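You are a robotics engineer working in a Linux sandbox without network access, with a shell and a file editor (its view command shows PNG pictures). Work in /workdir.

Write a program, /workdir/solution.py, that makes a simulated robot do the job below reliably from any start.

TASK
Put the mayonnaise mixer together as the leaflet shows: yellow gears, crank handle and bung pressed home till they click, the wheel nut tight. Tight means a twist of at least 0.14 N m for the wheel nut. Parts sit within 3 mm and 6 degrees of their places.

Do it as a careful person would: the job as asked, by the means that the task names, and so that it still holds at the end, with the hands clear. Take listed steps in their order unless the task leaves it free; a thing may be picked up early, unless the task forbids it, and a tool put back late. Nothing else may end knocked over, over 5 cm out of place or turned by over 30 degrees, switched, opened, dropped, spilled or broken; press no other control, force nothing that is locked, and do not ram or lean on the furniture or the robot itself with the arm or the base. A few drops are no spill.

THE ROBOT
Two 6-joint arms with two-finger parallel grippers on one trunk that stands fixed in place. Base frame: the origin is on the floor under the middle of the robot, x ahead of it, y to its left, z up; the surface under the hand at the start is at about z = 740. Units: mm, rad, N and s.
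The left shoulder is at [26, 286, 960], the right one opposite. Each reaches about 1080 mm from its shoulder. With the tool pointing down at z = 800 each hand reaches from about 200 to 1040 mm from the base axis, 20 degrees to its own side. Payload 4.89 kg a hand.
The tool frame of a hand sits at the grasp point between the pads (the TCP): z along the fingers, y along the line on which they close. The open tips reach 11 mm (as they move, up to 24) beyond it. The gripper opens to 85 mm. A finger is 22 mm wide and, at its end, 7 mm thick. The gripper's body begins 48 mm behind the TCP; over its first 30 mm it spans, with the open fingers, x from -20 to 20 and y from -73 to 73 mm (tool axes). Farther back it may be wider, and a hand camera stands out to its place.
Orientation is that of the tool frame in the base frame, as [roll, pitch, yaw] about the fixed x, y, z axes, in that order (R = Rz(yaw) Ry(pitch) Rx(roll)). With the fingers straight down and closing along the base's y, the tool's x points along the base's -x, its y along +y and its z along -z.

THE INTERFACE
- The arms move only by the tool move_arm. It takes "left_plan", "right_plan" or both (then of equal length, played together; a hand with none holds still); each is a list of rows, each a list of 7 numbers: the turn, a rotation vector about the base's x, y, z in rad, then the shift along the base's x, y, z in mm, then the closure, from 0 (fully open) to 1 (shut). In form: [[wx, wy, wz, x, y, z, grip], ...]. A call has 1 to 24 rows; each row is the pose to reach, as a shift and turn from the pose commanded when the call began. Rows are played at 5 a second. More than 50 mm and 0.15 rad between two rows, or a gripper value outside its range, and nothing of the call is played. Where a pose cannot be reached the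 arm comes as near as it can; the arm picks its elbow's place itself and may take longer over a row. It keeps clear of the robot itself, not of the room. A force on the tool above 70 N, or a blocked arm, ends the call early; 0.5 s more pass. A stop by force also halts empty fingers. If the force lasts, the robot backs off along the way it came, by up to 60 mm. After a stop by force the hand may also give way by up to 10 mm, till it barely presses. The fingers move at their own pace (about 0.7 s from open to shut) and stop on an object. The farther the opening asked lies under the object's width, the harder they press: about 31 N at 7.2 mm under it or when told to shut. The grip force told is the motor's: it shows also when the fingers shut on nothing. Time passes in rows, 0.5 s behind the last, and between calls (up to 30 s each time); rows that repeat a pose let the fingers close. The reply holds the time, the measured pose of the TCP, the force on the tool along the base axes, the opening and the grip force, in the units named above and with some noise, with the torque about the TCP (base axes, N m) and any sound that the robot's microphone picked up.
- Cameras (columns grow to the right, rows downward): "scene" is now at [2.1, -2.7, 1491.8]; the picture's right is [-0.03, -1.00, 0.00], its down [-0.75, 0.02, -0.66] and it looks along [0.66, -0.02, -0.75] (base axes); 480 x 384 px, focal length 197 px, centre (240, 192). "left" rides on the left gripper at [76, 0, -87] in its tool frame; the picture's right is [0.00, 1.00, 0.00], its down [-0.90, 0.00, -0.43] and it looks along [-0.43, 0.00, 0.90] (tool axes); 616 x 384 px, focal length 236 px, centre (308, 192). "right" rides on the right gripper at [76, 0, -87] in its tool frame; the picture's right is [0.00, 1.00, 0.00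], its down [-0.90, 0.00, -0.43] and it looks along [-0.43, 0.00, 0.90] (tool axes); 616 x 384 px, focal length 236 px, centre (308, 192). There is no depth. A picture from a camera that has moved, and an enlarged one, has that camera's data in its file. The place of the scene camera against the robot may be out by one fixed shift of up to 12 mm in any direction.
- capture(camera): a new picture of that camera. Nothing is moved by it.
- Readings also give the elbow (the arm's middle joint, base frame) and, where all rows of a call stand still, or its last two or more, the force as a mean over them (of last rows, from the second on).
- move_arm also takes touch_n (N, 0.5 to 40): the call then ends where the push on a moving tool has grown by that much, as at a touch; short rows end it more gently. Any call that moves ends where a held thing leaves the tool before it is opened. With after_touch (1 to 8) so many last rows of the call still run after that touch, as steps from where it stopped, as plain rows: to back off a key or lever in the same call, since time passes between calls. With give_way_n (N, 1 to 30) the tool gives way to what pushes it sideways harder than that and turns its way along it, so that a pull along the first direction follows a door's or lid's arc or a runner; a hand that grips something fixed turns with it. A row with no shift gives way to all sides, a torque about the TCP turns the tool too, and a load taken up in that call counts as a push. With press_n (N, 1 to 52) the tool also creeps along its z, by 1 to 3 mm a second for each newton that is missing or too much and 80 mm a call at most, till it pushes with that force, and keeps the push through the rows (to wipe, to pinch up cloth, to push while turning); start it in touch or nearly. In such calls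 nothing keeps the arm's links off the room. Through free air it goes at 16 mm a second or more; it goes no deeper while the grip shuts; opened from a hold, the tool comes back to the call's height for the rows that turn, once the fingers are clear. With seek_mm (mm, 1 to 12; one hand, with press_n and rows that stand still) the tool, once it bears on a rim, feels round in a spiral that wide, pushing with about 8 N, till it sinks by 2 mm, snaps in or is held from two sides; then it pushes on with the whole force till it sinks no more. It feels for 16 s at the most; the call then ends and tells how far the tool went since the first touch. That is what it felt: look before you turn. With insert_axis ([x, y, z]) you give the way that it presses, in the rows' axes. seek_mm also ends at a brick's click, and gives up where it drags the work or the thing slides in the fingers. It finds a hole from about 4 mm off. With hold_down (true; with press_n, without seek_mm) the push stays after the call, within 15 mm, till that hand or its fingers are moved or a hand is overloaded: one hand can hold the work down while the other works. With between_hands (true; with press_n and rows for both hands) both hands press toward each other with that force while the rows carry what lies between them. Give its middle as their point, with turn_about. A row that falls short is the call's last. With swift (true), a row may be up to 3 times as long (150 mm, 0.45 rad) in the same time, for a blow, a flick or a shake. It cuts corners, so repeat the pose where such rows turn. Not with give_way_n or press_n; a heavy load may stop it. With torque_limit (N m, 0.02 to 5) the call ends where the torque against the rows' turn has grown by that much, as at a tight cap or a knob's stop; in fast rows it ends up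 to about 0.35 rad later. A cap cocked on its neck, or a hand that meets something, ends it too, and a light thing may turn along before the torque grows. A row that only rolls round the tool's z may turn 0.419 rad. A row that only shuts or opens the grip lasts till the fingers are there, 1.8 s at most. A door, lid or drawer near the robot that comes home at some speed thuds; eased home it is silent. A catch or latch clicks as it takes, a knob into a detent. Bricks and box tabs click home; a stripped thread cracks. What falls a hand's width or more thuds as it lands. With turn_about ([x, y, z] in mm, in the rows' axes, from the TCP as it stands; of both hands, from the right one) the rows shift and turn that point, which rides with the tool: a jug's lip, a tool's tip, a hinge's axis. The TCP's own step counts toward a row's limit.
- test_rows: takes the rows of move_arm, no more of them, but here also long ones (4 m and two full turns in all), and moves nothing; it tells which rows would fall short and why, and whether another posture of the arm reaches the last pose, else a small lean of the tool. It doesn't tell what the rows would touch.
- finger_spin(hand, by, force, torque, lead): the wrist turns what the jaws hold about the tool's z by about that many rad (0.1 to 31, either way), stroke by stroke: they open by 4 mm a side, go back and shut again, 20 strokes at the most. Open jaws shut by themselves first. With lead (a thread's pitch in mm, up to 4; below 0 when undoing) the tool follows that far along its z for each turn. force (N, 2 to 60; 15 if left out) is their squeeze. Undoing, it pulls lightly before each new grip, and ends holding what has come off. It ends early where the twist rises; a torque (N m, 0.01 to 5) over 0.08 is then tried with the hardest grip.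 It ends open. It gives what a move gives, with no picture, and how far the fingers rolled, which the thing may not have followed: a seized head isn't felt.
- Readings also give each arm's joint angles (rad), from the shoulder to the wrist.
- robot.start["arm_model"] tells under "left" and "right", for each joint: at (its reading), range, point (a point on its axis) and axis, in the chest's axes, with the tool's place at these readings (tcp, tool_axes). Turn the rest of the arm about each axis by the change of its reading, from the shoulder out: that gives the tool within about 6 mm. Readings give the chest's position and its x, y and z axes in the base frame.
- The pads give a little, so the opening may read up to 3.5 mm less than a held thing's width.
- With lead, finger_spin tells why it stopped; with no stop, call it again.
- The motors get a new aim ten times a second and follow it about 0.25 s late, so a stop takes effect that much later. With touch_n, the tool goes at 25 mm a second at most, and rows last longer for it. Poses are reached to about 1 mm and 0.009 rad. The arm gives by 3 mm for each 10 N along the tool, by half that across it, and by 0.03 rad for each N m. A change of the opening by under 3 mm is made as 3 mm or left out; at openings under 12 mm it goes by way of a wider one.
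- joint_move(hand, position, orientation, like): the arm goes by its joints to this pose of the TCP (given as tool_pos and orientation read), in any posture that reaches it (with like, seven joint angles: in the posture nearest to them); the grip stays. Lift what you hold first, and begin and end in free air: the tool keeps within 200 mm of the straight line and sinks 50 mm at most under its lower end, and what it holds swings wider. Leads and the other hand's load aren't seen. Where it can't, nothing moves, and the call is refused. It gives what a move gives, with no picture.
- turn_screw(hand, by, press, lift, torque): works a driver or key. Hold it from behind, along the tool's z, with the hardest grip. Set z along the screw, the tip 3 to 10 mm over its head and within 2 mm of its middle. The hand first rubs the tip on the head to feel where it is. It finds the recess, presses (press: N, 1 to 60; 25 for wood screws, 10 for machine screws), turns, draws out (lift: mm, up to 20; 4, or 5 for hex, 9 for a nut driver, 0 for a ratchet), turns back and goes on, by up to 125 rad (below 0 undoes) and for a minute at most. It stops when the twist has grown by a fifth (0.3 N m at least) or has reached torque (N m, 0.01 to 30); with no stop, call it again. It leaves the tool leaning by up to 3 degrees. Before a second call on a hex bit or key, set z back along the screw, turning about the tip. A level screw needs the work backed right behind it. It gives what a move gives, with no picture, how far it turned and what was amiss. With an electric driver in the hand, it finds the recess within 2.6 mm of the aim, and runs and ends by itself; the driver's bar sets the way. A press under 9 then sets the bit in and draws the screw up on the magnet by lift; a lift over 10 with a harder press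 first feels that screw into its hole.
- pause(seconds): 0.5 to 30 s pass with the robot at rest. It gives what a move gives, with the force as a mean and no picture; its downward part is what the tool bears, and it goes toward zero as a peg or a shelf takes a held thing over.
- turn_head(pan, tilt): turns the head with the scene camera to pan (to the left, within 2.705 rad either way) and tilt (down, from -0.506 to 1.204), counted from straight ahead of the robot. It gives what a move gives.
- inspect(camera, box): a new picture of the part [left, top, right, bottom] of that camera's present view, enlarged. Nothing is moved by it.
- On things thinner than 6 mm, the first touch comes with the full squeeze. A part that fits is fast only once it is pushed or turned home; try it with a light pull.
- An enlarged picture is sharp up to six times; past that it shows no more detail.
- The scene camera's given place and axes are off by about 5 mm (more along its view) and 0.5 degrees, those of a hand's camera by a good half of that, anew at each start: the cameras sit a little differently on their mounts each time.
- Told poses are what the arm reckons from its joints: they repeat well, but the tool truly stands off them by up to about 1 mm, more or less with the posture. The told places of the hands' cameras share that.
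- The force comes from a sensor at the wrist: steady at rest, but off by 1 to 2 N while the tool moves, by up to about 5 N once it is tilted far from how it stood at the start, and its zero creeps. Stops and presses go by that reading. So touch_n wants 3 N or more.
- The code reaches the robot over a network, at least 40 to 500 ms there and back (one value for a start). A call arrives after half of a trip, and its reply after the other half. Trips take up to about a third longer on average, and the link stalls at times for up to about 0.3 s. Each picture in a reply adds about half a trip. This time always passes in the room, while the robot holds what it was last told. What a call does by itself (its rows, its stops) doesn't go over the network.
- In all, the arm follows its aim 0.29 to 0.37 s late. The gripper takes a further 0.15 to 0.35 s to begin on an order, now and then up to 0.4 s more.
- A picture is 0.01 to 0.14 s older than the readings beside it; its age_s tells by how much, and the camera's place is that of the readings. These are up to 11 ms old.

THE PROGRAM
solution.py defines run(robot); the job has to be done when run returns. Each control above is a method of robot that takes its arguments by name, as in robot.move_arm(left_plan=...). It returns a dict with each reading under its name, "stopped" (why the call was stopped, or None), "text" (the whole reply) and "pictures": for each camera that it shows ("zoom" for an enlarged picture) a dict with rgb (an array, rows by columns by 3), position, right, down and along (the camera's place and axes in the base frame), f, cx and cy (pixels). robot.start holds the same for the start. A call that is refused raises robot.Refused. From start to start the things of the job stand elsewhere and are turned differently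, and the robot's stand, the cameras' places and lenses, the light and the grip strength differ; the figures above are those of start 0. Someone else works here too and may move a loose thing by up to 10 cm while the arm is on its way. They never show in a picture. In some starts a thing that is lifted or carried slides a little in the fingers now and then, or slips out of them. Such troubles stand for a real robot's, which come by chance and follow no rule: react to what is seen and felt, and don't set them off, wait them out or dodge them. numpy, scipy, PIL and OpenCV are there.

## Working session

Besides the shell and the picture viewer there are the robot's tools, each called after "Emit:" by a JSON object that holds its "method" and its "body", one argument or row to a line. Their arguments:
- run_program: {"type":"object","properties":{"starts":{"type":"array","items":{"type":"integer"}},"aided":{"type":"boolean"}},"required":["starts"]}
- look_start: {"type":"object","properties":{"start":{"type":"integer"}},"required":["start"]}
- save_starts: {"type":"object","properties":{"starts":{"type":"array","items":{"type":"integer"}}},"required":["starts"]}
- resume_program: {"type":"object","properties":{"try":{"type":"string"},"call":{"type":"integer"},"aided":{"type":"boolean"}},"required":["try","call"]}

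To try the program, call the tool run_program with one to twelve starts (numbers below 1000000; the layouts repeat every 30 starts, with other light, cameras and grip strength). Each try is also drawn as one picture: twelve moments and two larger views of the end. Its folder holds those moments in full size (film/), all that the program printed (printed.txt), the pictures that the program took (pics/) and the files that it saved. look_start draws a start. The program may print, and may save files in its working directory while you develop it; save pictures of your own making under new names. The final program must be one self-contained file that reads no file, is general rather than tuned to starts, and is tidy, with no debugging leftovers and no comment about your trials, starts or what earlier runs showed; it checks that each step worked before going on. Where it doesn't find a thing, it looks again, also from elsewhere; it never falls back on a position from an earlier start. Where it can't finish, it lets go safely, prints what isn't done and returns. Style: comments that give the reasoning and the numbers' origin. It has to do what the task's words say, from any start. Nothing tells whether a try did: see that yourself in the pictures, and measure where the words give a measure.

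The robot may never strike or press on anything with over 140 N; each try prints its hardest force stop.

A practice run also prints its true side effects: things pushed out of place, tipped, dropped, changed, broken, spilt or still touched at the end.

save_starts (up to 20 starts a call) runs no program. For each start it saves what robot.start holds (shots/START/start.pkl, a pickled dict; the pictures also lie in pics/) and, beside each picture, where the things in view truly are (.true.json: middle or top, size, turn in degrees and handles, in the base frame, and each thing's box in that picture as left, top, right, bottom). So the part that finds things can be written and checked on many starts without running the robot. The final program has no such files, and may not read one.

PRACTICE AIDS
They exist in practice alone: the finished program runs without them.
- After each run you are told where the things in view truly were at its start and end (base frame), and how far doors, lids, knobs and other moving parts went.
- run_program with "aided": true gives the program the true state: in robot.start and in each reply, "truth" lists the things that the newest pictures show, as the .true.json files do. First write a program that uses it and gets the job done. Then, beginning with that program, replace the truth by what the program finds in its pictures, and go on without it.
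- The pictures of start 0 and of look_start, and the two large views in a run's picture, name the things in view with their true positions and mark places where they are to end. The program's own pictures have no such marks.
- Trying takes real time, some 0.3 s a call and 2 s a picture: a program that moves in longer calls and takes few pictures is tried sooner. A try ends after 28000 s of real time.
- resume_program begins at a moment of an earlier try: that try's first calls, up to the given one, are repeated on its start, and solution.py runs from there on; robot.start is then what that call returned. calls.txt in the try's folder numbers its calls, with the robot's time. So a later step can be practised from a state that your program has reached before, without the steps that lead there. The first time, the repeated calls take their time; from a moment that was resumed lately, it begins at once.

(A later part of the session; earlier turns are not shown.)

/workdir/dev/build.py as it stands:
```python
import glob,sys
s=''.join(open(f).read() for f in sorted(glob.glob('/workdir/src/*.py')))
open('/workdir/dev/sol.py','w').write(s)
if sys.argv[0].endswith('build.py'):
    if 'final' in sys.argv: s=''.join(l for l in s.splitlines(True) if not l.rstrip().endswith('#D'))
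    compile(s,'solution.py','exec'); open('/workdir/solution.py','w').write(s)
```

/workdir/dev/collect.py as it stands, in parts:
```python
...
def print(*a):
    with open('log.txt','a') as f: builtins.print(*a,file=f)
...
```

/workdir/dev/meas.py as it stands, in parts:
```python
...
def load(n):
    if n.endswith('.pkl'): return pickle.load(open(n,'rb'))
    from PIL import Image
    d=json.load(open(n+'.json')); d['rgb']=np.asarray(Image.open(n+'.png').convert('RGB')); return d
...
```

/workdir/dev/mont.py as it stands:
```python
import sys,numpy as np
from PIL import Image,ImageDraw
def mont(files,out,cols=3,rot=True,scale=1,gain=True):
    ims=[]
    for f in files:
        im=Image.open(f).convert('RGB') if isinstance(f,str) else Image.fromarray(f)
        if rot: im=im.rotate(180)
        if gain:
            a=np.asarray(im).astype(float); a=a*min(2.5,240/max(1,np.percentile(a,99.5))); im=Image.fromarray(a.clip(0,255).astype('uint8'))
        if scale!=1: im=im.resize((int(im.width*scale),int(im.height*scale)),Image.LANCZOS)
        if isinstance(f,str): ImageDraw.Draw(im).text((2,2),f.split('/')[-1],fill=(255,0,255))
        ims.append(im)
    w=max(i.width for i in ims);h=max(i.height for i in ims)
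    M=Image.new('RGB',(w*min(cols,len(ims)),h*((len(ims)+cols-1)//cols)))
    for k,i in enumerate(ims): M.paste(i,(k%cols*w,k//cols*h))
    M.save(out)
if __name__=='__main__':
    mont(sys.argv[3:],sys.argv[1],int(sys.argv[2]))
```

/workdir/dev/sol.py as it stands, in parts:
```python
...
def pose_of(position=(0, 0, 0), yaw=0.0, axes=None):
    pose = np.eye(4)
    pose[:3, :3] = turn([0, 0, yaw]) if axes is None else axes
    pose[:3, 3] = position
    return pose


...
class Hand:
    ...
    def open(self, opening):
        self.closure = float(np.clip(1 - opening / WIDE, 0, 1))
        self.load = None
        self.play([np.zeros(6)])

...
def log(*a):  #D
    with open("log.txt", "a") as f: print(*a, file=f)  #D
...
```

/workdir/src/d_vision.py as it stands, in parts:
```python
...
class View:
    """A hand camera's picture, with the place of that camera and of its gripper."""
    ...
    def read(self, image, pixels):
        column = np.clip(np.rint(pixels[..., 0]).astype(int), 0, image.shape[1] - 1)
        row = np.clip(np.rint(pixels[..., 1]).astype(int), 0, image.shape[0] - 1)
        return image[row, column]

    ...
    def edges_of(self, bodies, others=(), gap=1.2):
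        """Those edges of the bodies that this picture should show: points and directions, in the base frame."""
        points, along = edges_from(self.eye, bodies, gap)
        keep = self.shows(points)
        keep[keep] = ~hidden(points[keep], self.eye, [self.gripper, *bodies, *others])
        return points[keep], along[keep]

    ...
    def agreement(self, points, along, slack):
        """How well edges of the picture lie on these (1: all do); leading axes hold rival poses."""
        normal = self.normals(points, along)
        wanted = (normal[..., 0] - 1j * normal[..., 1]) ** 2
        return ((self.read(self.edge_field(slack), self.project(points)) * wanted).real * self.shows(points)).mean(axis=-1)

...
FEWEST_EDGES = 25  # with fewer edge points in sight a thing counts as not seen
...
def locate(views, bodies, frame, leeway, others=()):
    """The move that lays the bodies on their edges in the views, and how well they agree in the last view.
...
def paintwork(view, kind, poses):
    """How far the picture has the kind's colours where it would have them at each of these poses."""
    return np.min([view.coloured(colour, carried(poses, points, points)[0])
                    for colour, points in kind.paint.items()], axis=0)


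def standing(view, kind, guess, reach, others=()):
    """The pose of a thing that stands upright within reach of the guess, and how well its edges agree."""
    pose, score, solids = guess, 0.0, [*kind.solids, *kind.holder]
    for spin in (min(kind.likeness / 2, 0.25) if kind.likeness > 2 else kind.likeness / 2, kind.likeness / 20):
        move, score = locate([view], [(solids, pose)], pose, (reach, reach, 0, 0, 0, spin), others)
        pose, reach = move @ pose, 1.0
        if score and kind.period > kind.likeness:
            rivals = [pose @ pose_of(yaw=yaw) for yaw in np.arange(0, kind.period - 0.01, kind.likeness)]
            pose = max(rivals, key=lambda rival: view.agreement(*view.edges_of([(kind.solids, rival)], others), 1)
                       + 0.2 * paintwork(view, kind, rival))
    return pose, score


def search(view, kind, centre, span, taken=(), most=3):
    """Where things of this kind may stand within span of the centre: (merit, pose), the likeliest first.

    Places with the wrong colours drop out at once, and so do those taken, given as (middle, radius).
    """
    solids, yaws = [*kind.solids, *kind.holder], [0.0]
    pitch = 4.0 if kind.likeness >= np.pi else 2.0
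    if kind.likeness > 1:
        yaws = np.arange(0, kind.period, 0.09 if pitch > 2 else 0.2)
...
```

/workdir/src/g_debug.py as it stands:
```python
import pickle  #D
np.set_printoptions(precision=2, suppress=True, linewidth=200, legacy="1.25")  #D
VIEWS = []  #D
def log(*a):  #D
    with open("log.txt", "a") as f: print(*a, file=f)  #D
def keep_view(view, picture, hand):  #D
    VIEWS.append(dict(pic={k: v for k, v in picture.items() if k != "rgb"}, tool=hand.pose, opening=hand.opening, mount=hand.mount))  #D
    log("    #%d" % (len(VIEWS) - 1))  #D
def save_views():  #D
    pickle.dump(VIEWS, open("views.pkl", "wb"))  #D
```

```bash
cd /workdir && grep -v '^    #' runs/012_start1/log.txt | cut -c1-260 | sed -n '/CRANK WHEEL/,$p'; grep -h spin runs/012_start[23]/log.txt | cut -c1-400
```

```text
CRANK WHEEL
  confirm crank wheel 0.73 [-0.25 -0.08 -0.  ] -85.7
  pre 0.68 [-0.21 -0.19] heading -1.84 off [-0.54 -0.52  0.41]
  gripped 0.62 21.6 [-0.22  0.24 33.71]
  mixer 0.65 [-0.01 -0.15] -0.03
  refine lid 0.65 [-0.05 -0.24] 0.3
  refine yellow gear 0.65 [0.03 0.02] -0.0
  grip 0.52 0.52 [ 0.59 -0.21  0.03  0.08  0.04  0.21] [ 0.45 -0.22  0.43  0.09  0.01  0.19] 
  mixer 0.61 [ 0.16 -0.07] -0.08
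  aim (0, 0) miss [-0.53 -0.06] tilt 0.37 heading 2.08
    ! right stopped in row 12 (right hand): the force on the tool changed by as mu [] [772.1 -60.5 876.2]
  touch crank wheel 0.5 [-0.1, -0.6, 1.4]
  mixer 0.69 [0.1  0.07] 0.0
  result crank wheel 0.58 [-0.17 -0.04  0.54] tilt 0.1 yaw -0.2 t 417.9
  refine crank wheel 0.59 [-0.27  0.13] -0.2
WHEEL NUT
  confirm wheel nut 0.38 [-0.22 -0.11  0.  ] 0.0
  pre 0.75 [-0.34 -0.73] heading 0.0 off [ 0.85 -0.82 -0.43]
  gripped 0.68 23.2 [ 0.12 -0.24 29.6 ]
  mixer 0.62 [ 0.12 -0.02] -0.17
  refine lid 0.71 [0.   0.08] -0.0
  grip 0.77 0.77 [-0.16 -0.17 -0.01 -0.01 -0.05 -0.  ] [ 0.06 -0.17 -0.44 -0.   -0.44 -0.  ] 
  mixer 0.72 [ 0.26 -0.09] 0.2
  aim (0, 0) miss [-0.15  0.73] tilt 0.3 heading 0.0
    ! right stopped in row 3 (right hand): the force on the tool changed by as muc [] [773.2 -60.2 899.1]
  touch wheel nut -1.0 [0.3, -0.5, 1.7]
  spin [773.3 -60.5 897.2] -0.43 ['time_s: 511.1', 'fingers rolled: 13.003', 'strokes: 6'] [0.05, 0.04, 0.0]
  spin [772.3 -60.5 896.3] -0.85 ['time_s: 563.5', 'fingers rolled: 13.003', 'strokes: 6'] [0.02, 0.0, 0.02]
    ! right the twist at the wrist rose to the torque asked for [] [772.9 -60.8 894.7]
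  spin [772.9 -60.8 894.7] 0.91 ['time_s: 622.1', 'fingers rolled: 11.624', 'strokes: 6', 'stopped: the twist at the wrist rose to the torque asked for'] [0.04, -0.04, 0.02]
  mixer 0.55 [ 0.05 -0.06] 0.17
  result wheel nut 0.67 [-0.11 -0.18  1.4 ] tilt 0.3 yaw 0.0 t 627.0
  refine wheel nut 0.67 [0.19 0.29] 0.0
CRANK HANDLE
  confirm crank handle 0.83 [-0.84 -0.33 -0.  ] -0.0
  pre 0.81 [ 0.01 -0.06] heading -0.79 off [ 0.05 -0.33  0.21]
  gripped 0.69 17.2 [-0.04 -0.1  40.  ]
  mixer 0.61 [ 1.14 -0.31] 0.5
  refine crank wheel 0.56 [ 0.09 -0.08] 0.1
  grip 0.72 0.73 [ 0.2  -0.02  0.01 -0.07 -0.01  0.  ] [ 0.1  -0.02  0.22 -0.08  0.06 -0.  ] 
  mixer 0.63 [-0.26  0.24] -0.13
  aim (0, 0) miss [0.45 0.02] tilt 0.2 heading 0.53
  touch crank handle -3.4 [-0.5, -0.3, 1.1]
  press 24 -5.2 0 [1.5, 1.1, 23.1]
  press 32 -8.3 0 [0.5, 2.8, 31.1]
  NOCLICK
  mixer 0.62 [-0.25  0.34] -0.3
  result crank handle 0.7 [-0.12 -0.12 -3.97] tilt 0.5 yaw 0.0 t 678.1
  refine crank handle 0.31 [-0.02 -0.25] -0.0
  NOTINPLACE
BUNG
  confirm bung 0.88 [-1.06 -0.66  0.  ] 0.0
  pre 0.86 [0.39 0.09] heading -0.43 off [0.05 0.36 0.13]
  gripped 0.77 17.2 [ 0.83  0.21 38.71]
  mixer 0.62 [-1.76  0.01] -0.23
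  refine lid 0.83 [1.16 0.49] -0.0
  grip 0.71 0.7 [-0.05 -0.13 -0.01 -0.03  0.03 -0.  ] [ 0.44 -0.14 -0.66 -0.03  0.08 -0.  ] 
  mixer 0.77 [-0.13  0.32] 0.15
  aim (0, 0) miss [-0.04 -0.29] tilt 0.13 heading -1.65
    ! right stopped in row 3 (right hand): the force on the tool changed by as muc [] [ 688.3 -142.7  873. ]
  touch bung 4.3 [-0.2, 0.0, -0.2]
    ! right  ['heard: snap'] [ 688.3 -142.7  867.7]
  press 24 -1.0 1 [-6.1, -2.0, 23.9]
  mixer 0.68 [-0.11 -0.12] 0.02
  result bung 0.91 [ 0.12 -0.06  0.24] tilt 0.3 yaw -0.0 t 725.1
  refine bung 0.91 [ 0.13 -0.03] -0.0
DRIPPER
  confirm dripper 0.9 [-0.38 -0.87 -0.  ] 0.0
  pre 0.86 [-0.06  0.19] heading -0.35 off [ 0.33  0.25 -0.05]
  gripped 0.82 43.6 [ 0.58 -0.12 66.08]
  mixer 0.68 [0.25 0.46] 0.22
  refine lid 0.77 [0.11 0.15] 0.0
  grip 0.81 0.81 [ 0.38 -0.13  0.02  0.06  0.12 -0.  ] [ 0.48 -0.09  0.05  0.02  0.24 -0.  ] 
  mixer 0.58 [-1.79 -0.73] -0.09
  mixer 0.69 [-0.02 -0.27] 0.04
  refine lid 0.76 [0.05 0.06] 0.0
  grip 0.82 0.82 [-0.07  0.22 -0.03 -0.03 -0.03  0.  ] [ 0.19  0.23 -0.3  -0.05  0.04  0.  ] 
  mixer 0.58 [0.08 0.38] 0.06
  aim (0, 0) miss [ 0.02 -0.53] tilt 0.23 heading 0.02
    ! right stopped in row 6 (right hand): the force on the tool changed by as muc [] [662.2 -93.9 893.6]
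  touch dripper -0.5 [0.0, 0.2, 1.2]
  mixer 0.64 [0.11 0.11] -0.06
  result dripper 0.91 [ 0.1  -0.38 -0.59] tilt 0.2 yaw 0.0 t 777.3
  refine dripper 0.9 [-0.13 -0.62] 0.0
NEEDLE
  confirm needle 0.74 [-0.32 -0.97 -0.  ] 0.0
  pre 0.75 [-0.44  0.36] heading 0.0 off [ 0.72  0.45 -0.08]
  gripped 0.69 14.0 [-0.05  0.38 83.7 ]
  mixer 0.78 [ 0.17 -0.07] 0.0
  refine dripper 0.9 [0.   0.01] 0.0
  grip 0.71 0.72 [ 0.4  -0.32  0.    0.12  0.1  -0.  ] [ 1.06 -0.32 -0.6   0.13  0.26 -0.  ] 
  mixer 0.78 [-0.14 -0.08] 0.02
  aim (0, 0) miss [-0.09 -0.89] tilt 0.37 heading 0.01
    ! right stopped in row 8 (right hand): the force on the tool changed by as muc [] [662.9 -93.5 919.5]
  touch needle -0.2 [-0.3, 0.0, 0.9]
  mixer 0.73 [-0.13  0.06] -0.03
  result needle 0.8 [ 0.02 -0.22  1.56] tilt 0.3 yaw -0.0 t 818.3
  refine needle 0.8 [ 0.37 -0.24] -0.0
  spin [773.7 -40.4 897.4] -0.47 ['time_s: 466.5', 'fingers rolled: 13.003', 'strokes: 6'] [-0.08, 0.09, 0.01]
  spin [774.1 -41.2 896.2] -0.91 ['time_s: 519.1', 'fingers rolled: 13.003', 'strokes: 6'] [-0.04, 0.14, 0.02]
  spin [774.2 -40.3 894.6] 0.8 ['time_s: 577.8', 'fingers rolled: 11.659', 'strokes: 6', 'stopped: the twist at the wrist rose to the torque asked for'] [-0.07, 0.15, 0.0]
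  spin [602.7  35.9 897.4] -0.41 ['time_s: 583.0', 'fingers rolled: 13.003', 'strokes: 6'] [0.09, 0.03, -0.03]
  spin [603.   36.2 896.8] -0.84 ['time_s: 637.2', 'fingers rolled: 13.003', 'strokes: 6'] [0.09, 0.04, -0.01]
  spin [601.9  36.8 895.9] 0.78 ['time_s: 696.2', 'fingers rolled: 11.764', 'strokes: 6', 'stopped: the twist at the wrist rose to the torque asked for'] [0.1, 0.0, -0.03]
```

```bash
cd /workdir && cat > dev/lg.sh <<'E'
#!/bin/bash
# short form of a log
grep -v '^    #' $1/log.txt | grep -v 'force on the tool changed' | cut -c1-${2:-200}
E
chmod +x dev/lg.sh; dev/lg.sh runs/012_start2 | grep -v -E 'refine|finds'; echo; dev/lg.sh runs/012_start3 | grep -v -E 'refine|finds'
```

```text
calib left [ 0.73 -0.2   0.22] [-0.23  2.76  1.24] [-0.03  1.81] 0.19
  confirm jar 0.67 [-1.08 -0.79  0.  ] -25.3
FIRST BEATER
  confirm beater 0.53 [-0.75 -0.06  0.  ] -1.4
  pre 0.63 [-0.41 -0.21] heading 0.24 off [ 0.57 -0.49 -0.1 ]
  gripped 0.6 8.2 [ 0.54 -0.83 91.89]
  mixer 0.67 [0.22 0.92] 0.07
  grip 0.67 0.73 [-0.7   0.26 -0.02 -0.17 -0.01 -0.1 ] [-1.23  0.32 -0.51 -0.2  -0.41 -0.43] 
  mixer 0.56 [-0.42 -0.75] -0.86
  aim (0, 0) miss [-0.64  1.  ] tilt 0.42 heading -0.17
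  touch beater 0.1 [-0.4, 0.0, 0.7]
  mixer 0.55 [-0.22 -0.33] -0.25
  result beater 0.72 [-0.06  0.04  1.04] tilt 0.3 yaw 0.7 t 108.0
SECOND BEATER
  confirm beater 0.5 [ 0.07 -0.05  0.  ] -2.1
  pre 0.65 [-0.67  0.04] heading 0.23 off [ 0.01 -0.72 -0.49]
  gripped 0.64 8.2 [-0.06 -0.73 91.49]
  mixer 0.52 [ 0.2  -0.15] 0.0
  grip 0.75 0.74 [ 0.28  0.35  0.01 -0.24 -0.   -0.13] [ 0.2   0.35  0.31 -0.24  0.07 -0.21] 
  mixer 0.65 [-0.66 -0.12] -0.54
  aim (0, 0) miss [-0.27  0.47] tilt 0.65 heading -0.19
  touch beater -0.1 [-0.1, 0.6, 0.9]
  mixer 0.51 [-0.63 -0.31] -0.5
  result beater 0.73 [0.04 0.3  1.54] tilt 0.3 yaw 0.2 t 148.9
LID
  confirm lid 0.89 [0.16 0.13 0.  ] -91.1
  pre 0.91 [-0.4   0.18] heading -1.59 off [ 0.14 -0.39  0.31]
  gripped 0.93 8.2 [-2.16 43.88 40.85]
  mixer 0.5 [0.63 0.35] -0.03
  grip 0.91 0.92 [ 0.52 -0.23  0.16  0.2  -0.03 -0.21] [ 0.51 -0.24  0.17  0.15 -0.12 -0.16] 
  mixer 0.12 [-1.64 -3.3 ] -1.71
  aim (0, 0) miss [0.75 0.86] tilt 0.5 heading -0.45
  touch lid 4.4 [0.0, 0.5, -0.4]
  press 10 1.8 0 [-3.4, 2.3, 8.8]
  MISS
  mixer 0.5 [ 0.19 -0.02] 0.14
  grip 0.87 0.92 [-0.33 -0.14  0.17  0.24 -0.32 -0.06] [-0.67 -0.07 -0.18 -0.09 -1.41  0.05] 
  mixer 0.24 [-1.57 -3.23] -0.84
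  aim (0, 0) miss [0.45 0.6 ] tilt 0.61 heading -0.45
  touch lid 1.3 [-1.1, 0.6, -0.8]
  press 10 -0.6 0 [-2.4, 1.6, 10.7]
  mixer 0.64 [-0.15  0.01] 0.24
  result lid 0.83 [ 0.17 -0.04  0.14] tilt 0.1 yaw -0.2 t 212.6
calib right [-2.6  -1.19  6.16] [-5.2  -2.33 -0.78] [ 0.22 -0.21] 0.19
FIRST GEAR
  confirm yellow gear 0.74 [ 0.14  0.05 -0.  ] 13.0
  pre 0.66 [0.06 0.  ] heading -0.03 off [-0.32  0.19 -0.44]
  gripped 0.68 19.9 [-0.18  0.26 33.09]
  mixer 0.77 [-0.03 -0.04] -0.03
  grip 0.67 0.67 [-0.29  0.05 -0.01 -0.03 -0.   -0.05] [-0.6   0.01  0.24  0.05 -0.16 -0.16] 
  mixer 0.72 [-0.37  0.24] -0.01
  aim (0, 0) miss [ 0.62 -0.7 ] tilt 0.31 heading 0.2
  touch yellow gear 1.1 [0.4, 0.5, 0.5]
    ! right  ['heard: snap'] [691.4  -0.3 875.2]
  press 24 -0.9 1 [0.3, 0.3, 24.2]
  mixer 0.89 [-1.4 -0.4] 0.12
  result yellow gear 0.67 [ 0.57 -0.11  0.7 ] tilt 0.9 yaw 0.6 t 292.6
SECOND GEAR
  confirm yellow gear 0.73 [ 0.12 -0.03 -0.  ] 13.0
  pre 0.65 [0.21 0.08] heading -0.04 off [-0.63  0.03  0.36]
  gripped 0.68 19.9 [-0.82  0.58 33.89]
  mixer 0.69 [0.08 0.47] 0.06
  grip 0.71 0.7 [ 0.1  -0.31  0.01 -0.02 -0.02 -0.06] [-0.2  -0.32  0.39 -0.   -0.2   0.02] 
  mixer 0.56 [-0.03 -0.42] -0.09
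  aim (0, 0) miss [-1.07 -0.16] tilt 0.29 heading -0.5
  touch yellow gear 1.1 [0.3, 0.3, 0.5]
    ! right  ['heard: snap'] [729.6 -17.2 875.3]
  press 24 -1.6 1 [-1.9, -2.3, 23.9]
  mixer 0.66 [ 0.08 -0.12] -0.02
  result yellow gear 0.69 [-0.4  -0.31  0.15] tilt 0.6 yaw 0.9 t 335.2
CRANK WHEEL
  confirm crank wheel 0.74 [ 0.39 -0.18  0.  ] -89.8
  pre 0.66 [-0.06  0.18] heading -1.92 off [ 0.01 -0.32 -0.2 ]
  gripped 0.64 21.4 [-0.23  0.23 33.11]
  mixer 0.67 [ 0.32 -0.13] -0.09
  grip 0.58 0.59 [ 0.    0.17  0.01 -0.12 -0.05  0.08] [-0.21  0.19  0.26 -0.12 -0.3   0.09] 
  mixer 0.66 [ 0.09 -0.04] 0.12
  aim (0, 0) miss [-0.42  0.76] tilt 0.51 heading -2.05
  touch crank wheel 0.6 [0.3, 0.1, 0.9]
  mixer 0.71 [ 0.08 -0.02] 0.01
  result crank wheel 0.54 [ 0.47 -0.2   0.45] tilt 0.4 yaw -0.1 t 379.1
WHEEL NUT
  confirm wheel nut 0.48 [ 0.15  0.77 -0.  ] 0.0
  pre 0.77 [0.36 0.04] heading -0.01 off [-0.33 -0.73  0.07]
  gripped 0.72 23.0 [-0.26  0.39 29.39]
  mixer 0.63 [0.14 0.04] 0.12
  grip 0.72 0.7 [ 0.2  -0.01 -0.01 -0.12 -0.05 -0.  ] [ 0.67 -0.12 -0.72  0.06 -0.19  0.  ] 
  mixer 0.69 [-0.12  0.12] -0.14
  aim (0, 0) miss [ 0.14 -0.01] tilt 0.07 heading -0.03
  touch wheel nut -0.9 [0.4, 0.0, 0.8]
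  spin [773.7 -40.4 897.4] -0.47 ['time_s: 466.5', 'fingers rolled: 13.003', 'strokes: 6'] [-0.08, 0.09, 0.01]
  spin [774.1 -41.2 896.2] -0.91 ['time_s: 519.1', 'fingers rolled: 13.003', 'strokes: 6'] [-0.04, 0.14, 0.02]
    ! right the twist at the wrist rose to the torque asked for [] [774.2 -40.3 894.6]
  spin [774.2 -40.3 894.6] 0.8 ['time_s: 577.8', 'fingers rolled: 11.659', 'strokes: 6', 'stopped: the twist at the wrist rose to the torque asked for'] [-0.07, 0.15, 0.0]
  mixer 0.6 [-0.4  -0.07] 0.24
  result wheel nut 0.58 [ 0.1  -0.12 -0.46] tilt 0.8 yaw -0.0 t 582.3
CRANK HANDLE
  confirm crank handle 0.78 [0.42 0.18 0.  ] -0.0
  pre 0.82 [-0.22  0.06] heading -0.7 off [ 0.12  0.42 -0.1 ]
  gripped 0.7 17.2 [-0.04  0.64 39.5 ]
  mixer 0.64 [-0.18  0.22] -0.15
  grip 0.68 0.68 [-0.24 -0.13 -0.01  0.12  0.    0.  ] [-0.28 -0.12  0.05  0.12  0.05  0.  ] 
  mixer 0.63 [0.14 0.07] 0.13
  aim (0, 0) miss [0.21 0.33] tilt 0.31 heading -0.44
  touch crank handle -3.5 [0.4, 0.4, 0.0]
  press 24 -7.5 0 [1.1, -3.0, 22.9]
  press 32 -18.9 0 [0.1, -1.7, 32.6]
  NOCLICK
  mixer 0.64 [-0.14  0.12] 0.2
  result crank handle 0.68 [-0.21 -0.16 -4.05] tilt 0.8 yaw 0.0 t 629.0
  NOTINPLACE
BUNG
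  confirm bung 0.85 [ 0.05  0.09 -0.  ] 0.0
  confirm bung 0.86 [-0.2  0.1  0. ] 0.0
  pre 0.87 [ 0.14 -0.09] heading -0.53 off [-0.27  0.35 -0.07]
  gripped 0.77 17.2 [-1.06  0.15 38.49]
  mixer 0.64 [-0.33 -0.03] -0.11
  grip 0.73 0.73 [-0.1  -0.04 -0.02  0.02  0.03  0.  ] [ 0.77 -0.09 -1.11  0.01  0.15  0.  ] 
  mixer 0.64 [-0.09  0.14] 0.03
  aim (0, 0) miss [-0.11 -0.29] tilt 0.44 heading 0.51
  touch bung 8.1 [1.6, 0.5, 0.0]
    ! right  ['heard: snap'] [658.7 -16.2 867.7]
  press 24 -0.8 1 [-5.0, -2.6, 23.1]
  mixer 0.66 [-0.17  0.11] -0.37
  result bung 0.85 [ 0.41 -0.27  0.06] tilt 0.6 yaw 0.0 t 675.6
DRIPPER
  confirm dripper 0.86 [0.12 0.03 0.  ] -0.0
  pre 0.85 [-0.09  0.21] heading 0.44 off [-0.62 -0.09 -0.35]
  gripped 0.83 43.7 [-0.95  0.33 65.69]
  mixer 0.67 [ 0.39 -0.05] 0.23
  grip 0.84 0.83 [-0.14 -0.15 -0.04  0.06  0.03  0.  ] [ 0.2  -0.13 -0.32  0.01  0.16  0.  ] 
  mixer 0.73 [0.   0.08] -0.11
  aim (0, 0) miss [-0.11 -0.24] tilt 0.08 heading -0.02
  touch dripper -0.6 [0.7, 0.6, 0.1]
  mixer 0.64 [ 0.34 -0.21] -0.07
  result dripper 0.91 [-0.16 -0.06 -0.3 ] tilt 0.3 yaw 0.0 t 715.0
NEEDLE
  confirm needle 0.74 [0.14 0.39 0.  ] -0.0
  pre 0.72 [0.13 0.08] heading 0.0 off [-0.19  0.23  0.12]
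  gripped 0.67 14.0 [-0.36  0.03 83.8 ]
  mixer 0.73 [0.04 0.01] 0.07
  grip 0.73 0.75 [ 0.36  0.61  0.01 -0.05  0.04 -0.  ] [ 0.46  0.6  -0.26 -0.05 -0.04 -0.  ] 
  mixer 0.71 [-0.23  0.16] -0.07
  aim (0, 0) miss [-0.68  0.56] tilt 0.14 heading -0.02
  touch needle 0.1 [0.9, 0.9, 0.4]
  mixer 0.72 [-0.06 -0.02] -0.2
  result needle 0.84 [ 0.02 -0.16  1.15] tilt 0.2 yaw -0.0 t 754.0

calib left [ 2.96  1.6  -0.38] [-2.95 -2.12 -1.7 ] [4.31 1.71] 0.27
  confirm jar 0.7 [ 0.04  0.16 -0.  ] 121.1
FIRST BEATER
  confirm beater 0.44 [ 0.56  0.71 -0.  ] -0.9
  pre 0.62 [-0.12  0.2 ] heading -0.28 off [-0.45 -0.1   0.  ]
  gripped 0.59 8.1 [-0.87 -0.17 91.9 ]
  mixer 0.66 [-0.35 -0.17] -0.12
  grip 0.67 0.67 [ 0.08  0.5   0.01 -0.15 -0.06  0.47] [ 0.4   0.5   0.48 -0.15  0.22  0.27] 
  mixer 0.67 [-0.11  0.2 ] 0.35
  aim (0, 0) miss [0.13 0.25] tilt 0.12 heading 0.25
  touch beater 0.5 [0.8, 0.9, 0.9]
  mixer 0.62 [-0.19  0.17] 0.03
  result beater 0.72 [-0.11  0.12  0.79] tilt 0.1 yaw -1.2 t 130.6
SECOND BEATER
  confirm beater 0.44 [ 0.54 -0.24 -0.  ] -1.8
  pre 0.58 [-0.28 -0.01] heading 0.49 off [ 0.36  0.15 -0.09]
  gripped 0.54 8.1 [-0.66  0.23 91.8 ]
  mixer 0.58 [0.3  0.03] 0.12
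  grip 0.52 0.53 [ 0.5  -0.42  0.    0.18  0.2   0.47] [ 0.81 -0.57 -0.1   0.25  0.38  0.54] 
  mixer 0.61 [0.01 0.  ] 0.46
  aim (0, 0) miss [0.53 0.09] tilt 0.3 heading -0.53
  touch beater 0.2 [0.8, -0.1, 1.0]
  mixer 0.54 [-0.37 -0.17] 0.24
  result beater 0.56 [0.01 0.33 0.69] tilt 0.1 yaw -0.7 t 179.2
LID
  confirm lid 0.8 [-0.15  0.15 -0.  ] -90.9
  pre 0.68 [-0.05 -0.02] heading 1.55 off [-0.4   0.14 -0.7 ]
  gripped 0.69 8.1 [  1.47 -42.91  40.07]
  mixer 0.5 [-0.24  0.12] 0.15
  grip 0.65 0.72 [ 0.09 -0.93  0.01 -0.01  0.07 -0.31] [ 0.34 -0.97  0.09  0.09  0.01 -0.35] 
  mixer 0.42 [-0.12  1.06] -0.22
  aim (0, 0) miss [0.5  1.27] tilt 0.55 heading -1.03
  touch lid 4.1 [1.1, 0.2, -0.6]
  press 10 -0.3 0 [2.5, -0.3, 7.9]
  mixer 0.66 [0.96 0.16] -0.46
  result lid 0.76 [-0.59  0.24  0.3 ] tilt 0.1 yaw -0.1 t 236.8
calib right [ 2.99 -1.62  4.76] [-0.88 -0.95 -0.88] [0.37 0.56] 0.21
FIRST GEAR
  confirm yellow gear 0.74 [0.06 0.06 0.  ] 11.0
  pre 0.07 [-1.82 -2.91] heading 0.02 off [ 1.88 -2.76  0.17]
  confirm yellow gear 0.05 [ 6.8  -6.27 -0.  ] 7.4
  confirm yellow gear 0.72 [ 0.07  0.13 -0.  ] 10.7
  pre 0.6 [0.21 0.  ] heading 0.02 off [-0.9   0.7  -0.04]
  gripped 0.67 20.0 [ 0.32 -0.17 33.51]
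  mixer 0.67 [-0.05 -0.09] -0.19
  grip 0.55 0.57 [-0.3   0.12  0.    0.07  0.03 -0.1 ] [-0.83  0.1   0.71  0.1   0.14 -0.04] 
  mixer 0.66 [ 0.1  -0.01] 0.31
  aim (0, 0) miss [0.18 0.41] tilt 0.26 heading 0.15
  touch yellow gear 1.0 [0.5, -1.5, 0.8]
    ! right  ['heard: snap'] [651.3 -43.6 875. ]
  press 24 -1.5 1 [0.4, -1.9, 23.4]
  mixer 0.7 [ 0.55 -0.23] 0.0
  result yellow gear 0.67 [-0.17  0.08 -0.14] tilt 0.6 yaw 0.1 t 371.4
SECOND GEAR
  confirm yellow gear 0.73 [ 0.46  0.06 -0.  ] 11.0
  pre 0.63 [ 0.   -0.05] heading 0.01 off [-0.22  0.46 -0.54]
  gripped 0.64 20.0 [-0.59 -0.27 32.89]
  mixer 0.63 [-0.46 -0.04] -0.07
  grip 0.57 0.57 [ 0.02  0.1   0.01  0.08 -0.03 -0.16] [-0.37  0.1   0.38  0.08 -0.34 -0.08] 
  mixer 0.61 [0.02 0.33] 0.18
  aim (0, 0) miss [0.44 0.56] tilt 0.04 heading -0.99
  touch yellow gear 0.8 [-0.2, -1.3, 1.3]
    ! right  ['heard: snap'] [629.7  -7.  874.8]
  press 24 -1.1 1 [-1.2, -1.6, 23.4]
  mixer 0.63 [0.19 0.4 ] -0.01
  result yellow gear 0.62 [0.01 0.06 0.03] tilt 0.4 yaw 0.2 t 425.3
CRANK WHEEL
  confirm crank wheel 0.73 [0.22 0.15 0.  ] -91.9
  pre 0.63 [ 0.14 -0.28] heading 1.19 off [ 0.49 -0.14 -0.4 ]
  gripped 0.63 21.5 [ 0.51 -0.18 32.82]
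  mixer 0.63 [-0.7   1.13] 0.29
  grip 0.59 0.62 [ 0.02  0.18  0.02  0.02 -0.02 -0.1 ] [-0.52  0.18  0.69  0.03 -0.35 -0.11] 
  mixer 0.7 [-0.09  0.66] 0.06
  aim (0, 0) miss [ 0.72 -0.08] tilt 0.16 heading -1.39
  touch crank wheel 19.0 [0.4, -1.6, -0.1]
  press 10 0.3 0 [-0.3, -2.4, 8.6]
  mixer 0.61 [ 0.79 -0.98] -0.11
  result crank wheel 0.62 [-0.11  0.26 -0.08] tilt 0.6 yaw -0.2 t 485.3
WHEEL NUT
  confirm wheel nut 0.48 [ 0.19 -0.95  0.  ] -0.0
  pre 0.68 [0.11 0.28] heading 0.0 off [ 0.22 -0.18 -0.03]
  gripped 0.61 23.2 [ 0.24 -0.3  29.1 ]
  mixer 0.63 [-0.19 -0.29] -0.19
  grip 0.79 0.78 [ 0.17  0.    0.01 -0.03  0.01  0.  ] [ 0.13  0.    0.11 -0.03  0.06 -0.  ] 
  mixer 0.65 [-0.15 -0.05] -0.08
  aim (0, 0) miss [ 0.03 -0.01] tilt 0.26 heading 0.02
  touch wheel nut -0.8 [0.1, -1.2, 1.4]
  spin [602.7  35.9 897.4] -0.41 ['time_s: 583.0', 'fingers rolled: 13.003', 'strokes: 6'] [0.09, 0.03, -0.03]
  spin [603.   36.2 896.8] -0.84 ['time_s: 637.2', 'fingers rolled: 13.003', 'strokes: 6'] [0.09, 0.04, -0.01]
    ! right the twist at the wrist rose to the torque asked for [] [601.9  36.8 895.9]
  spin [601.9  36.8 895.9] 0.78 ['time_s: 696.2', 'fingers rolled: 11.764', 'strokes: 6', 'stopped: the twist at the wrist rose to the torque asked for'] [0.1, 0.0, -0.03]
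```

View /workdir/runs/012_start1/film.png

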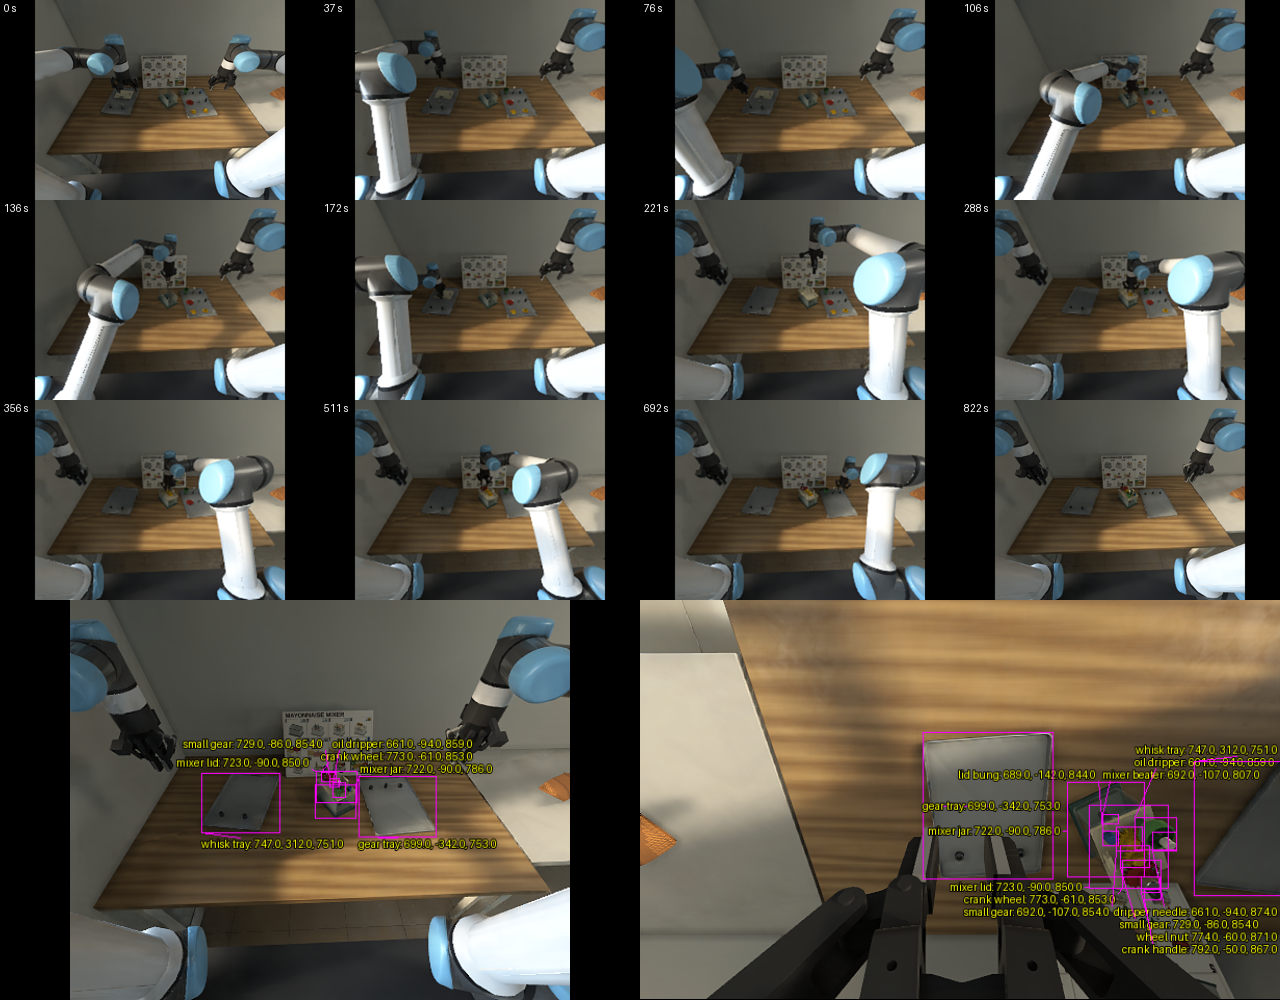

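```bash
cd /workdir && cat dev/vt.py
python - <<'E'
p='/workdir/src/d_vision.py'; s=open(p).read()
old=s[s.index('def standing('):s.index('def search(')]
new='''def truest_turn(view, kind, pose, others=()):
    """Of the turns at which the thing looks nearly the same, the one that the view speaks for.

    Each edge point speaks for a turn or against it, so that one which merely puts its telling
    feature out of sight gains nothing. Where the view doesn't tell, the pose stays as it is.
    """
    rivals = [pose @ pose_of(yaw=yaw) for yaw in np.arange(0, kind.period - 0.01, kind.likeness)]
    edges = [view.edges_of([(kind.solids, rival)], others) for rival in rivals]
    counts = np.array([len(points) for points, _ in edges])
    if counts.min() < FEWEST_EDGES:
        return pose
    evidence = (np.array([view.agreement(*edge, 1) for edge in edges]) - 0.3) * counts / counts.max()
    evidence += [0.2 * paintwork(view, kind, rival) for rival in rivals]
    evidence[0] += 0.015
    EVIDENCE[:] = [evidence]  #D
    return rivals[evidence.argmax()]


def standing(view, kind, guess, reach, others=()):
    """The pose of a thing that stands upright within reach of the guess, and how well its edges agree."""
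    pose, score, solids = guess, 0.0, [*kind.solids, *kind.holder]
    for spin in (min(kind.likeness / 2, 0.25) if kind.likeness > 2 else kind.likeness / 2, kind.likeness / 20):
        move, score = locate([view], [(solids, pose)], pose, (reach, reach, 0, 0, 0, spin), others)
        pose, reach = move @ pose, 1.0
        if score and kind.period > kind.likeness:
            pose = truest_turn(view, kind, pose, others)
    return pose, score


'''
s=s.replace(old,new); open(p,'w').write(s)
open('/workdir/src/g_debug.py','a').write('EVIDENCE = []  #D\n')
E
cat > dev/rv.py <<'E'
"""views of a dev run"""
import pickle,glob,re,numpy as np
from PIL import Image
from vt import *
class Run:
    def __init__(s,d):
        s.d=d; s.meta=pickle.load(open(d+'/views.pkl','rb'))
        s.files=[f for f in sorted(glob.glob(d+'/pics/*.png')) if not f.split('/')[-1].startswith('000_')]
        s.lines=open(d+'/log.txt').read().split('\n')
    def view(s,i):
        m=s.meta[i]; return S.View(dict(m['pic'],rgb=np.array(Image.open(s.files[i]).convert('RGB'))),m['mount'],m['tool'],m['opening'])
    def index(s):
        """(step, view index, first log line after it)"""
        out=[];step='';last=None
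        for l in s.lines:
            if l.startswith('    #'): last=int(l.strip()[1:])
            elif l and l[0].isupper(): step=l
            elif l.strip() and last is not None and not l.strip().startswith('!'): out.append((step,last,l.strip())); last=None
        return out
E
ls runs/012_start1/pics | head -8; ls runs/012_start1/pics | wc -l;  python -c "
import pickle;print(len(pickle.load(open('/workdir/runs/012_start1/views.pkl','rb'))))"
```

```text
import sys,os; sys.path.insert(0,'/workdir/dev')
exec(open('/workdir/dev/build.py').read())
from sol import *
import sol, data, pickle, glob, time
from mont import mont
np.set_printoptions(precision=2,suppress=True,linewidth=160)
K={'mixer jar':JAR,'mixer beater':BEATER,'mixer lid':LID,'small gear':GEAR,'crank wheel':WHEEL,'wheel nut':NUT,'crank handle':HANDLE,'lid bung':BUNG,'oil dripper':DRIPPER,'dripper needle':NEEDLE}
def tool(m): return pose_of(m['pose'][0],axes=m['pose'][1])
def view(m,mount=np.eye(4)): return View(data.pic(m),mount,tool(m),m['width'])
def tpose(t): return pose_of([*t['centre'][:2],t['foot_top_z'][0]],np.radians(t['yaw']))
def truths(m,name): return [t for t in m['truth'] if t['name']==name]
def nearest(m,name): return min(truths(m,name),key=lambda t:np.linalg.norm(np.array(t['centre'][:2])-m['pose'][0][:2]))
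def overlay(v,bodies,others=(),z=2,crop=None):
    a=v.rgb*min(3,235/np.percentile(v.rgb,99))
    im=cv2.resize(a.clip(0,255).astype('uint8'),None,fx=z,fy=z,interpolation=cv2.INTER_CUBIC)
    P,T=v.edges_of(bodies,others); allp=(v.project(P)+.5)*z-.5
    for p in allp: cv2.circle(im,(int(p[0]*16),int(p[1]*16)),14,(255,0,255),-1,cv2.LINE_AA,4)
    if crop and len(allp):
        c=(np.min(allp,0)+np.max(allp,0))/2; x=int(np.clip(c[0]-crop[0]/2,0,im.shape[1]-crop[0])); y=int(np.clip(c[1]-crop[1]/2,0,im.shape[0]-crop[1]))
        im=im[y:y+crop[1],x:x+crop[0]]
    return np.ascontiguousarray(im)
000_left.json
000_left.png
000_right.json
000_right.png
000_scene.json
000_scene.png
004_left.json
004_left.png
228
111
```

```bash
cd /workdir && python - <<'E'
import json,glob,numpy as np
for d in sorted(glob.glob('shots/*'),key=lambda s:int(s.split('/')[-1])):
    T={}
    for f in glob.glob(d+'/**/*.true.json',recursive=True):
        j=json.load(open(f)); j=j if isinstance(j,list) else j.get('things',j)
        for t in j: T[t['name']]=t
    if d.endswith('/0'): print(T['mixer leaflet'])
    L=T.get('mixer leaflet'); J=T['mixer jar']
    post=np.array(J['centre'][:2])+59*np.array([np.cos(np.radians(J['yaw'])),np.sin(np.radians(J['yaw']))])
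    print(d, J['centre'][:2],J['yaw'],'post',post.round(), L and (L['centre'],L['yaw']), 'bung',T['lid bung']['centre'][:2],'drip',T['oil dripper']['centre'][:2],'lid',T['mixer lid']['centre'][:2])
E
```

```text
{'name': 'mixer leaflet', 'centre': [937.0, -47.0, 873.0], 'size': [420.0, 193.0, 265.0], 'yaw': -90.0, 'tilt': 0, 'foot_top_z': [740.0, 1005.0], 'box': [51, 246, 326, 384]}
shots/0 [685.0, -4.0] 97.0 post [678.  55.] ([937.0, -47.0, 873.0], -90.0) bung [763.0, -394.0] drip [743.0, -255.0] lid [719.0, 318.0]
shots/1 [722.0, -90.0] 30.0 post [773. -60.] None bung [809.0, -405.0] drip [799.0, -265.0] lid [806.0, 303.0]
shots/2 [721.0, -14.0] -26.0 post [774. -40.] ([948.0, -8.0, 873.0], -89.0) bung [747.0, -353.0] drip [746.0, -213.0] lid [713.0, 314.0]
shots/3 [633.0, -14.0] 121.0 post [603.  37.] ([935.0, -38.0, 873.0], -91.0) bung [752.0, -407.0] drip [757.0, -267.0] lid [761.0, 323.0]
shots/4 [628.0, 29.0] 1.0 post [687.  30.] None bung [750.0, -426.0] drip [752.0, -286.0] lid [697.0, 289.0]
shots/5 [719.0, 1.0] -117.0 post [692. -52.] None bung [812.0, -426.0] drip [820.0, -287.0] lid [775.0, 299.0]
shots/6 [689.0, 69.0] 56.0 post [722. 118.] ([941.0, 58.0, 873.0], -91.0) bung [760.0, -352.0] drip [759.0, -212.0] lid [713.0, 340.0]Traceback (most recent call last):
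  File "<stdin>", line 10, in <module>
KeyError: 'lid bung'
```

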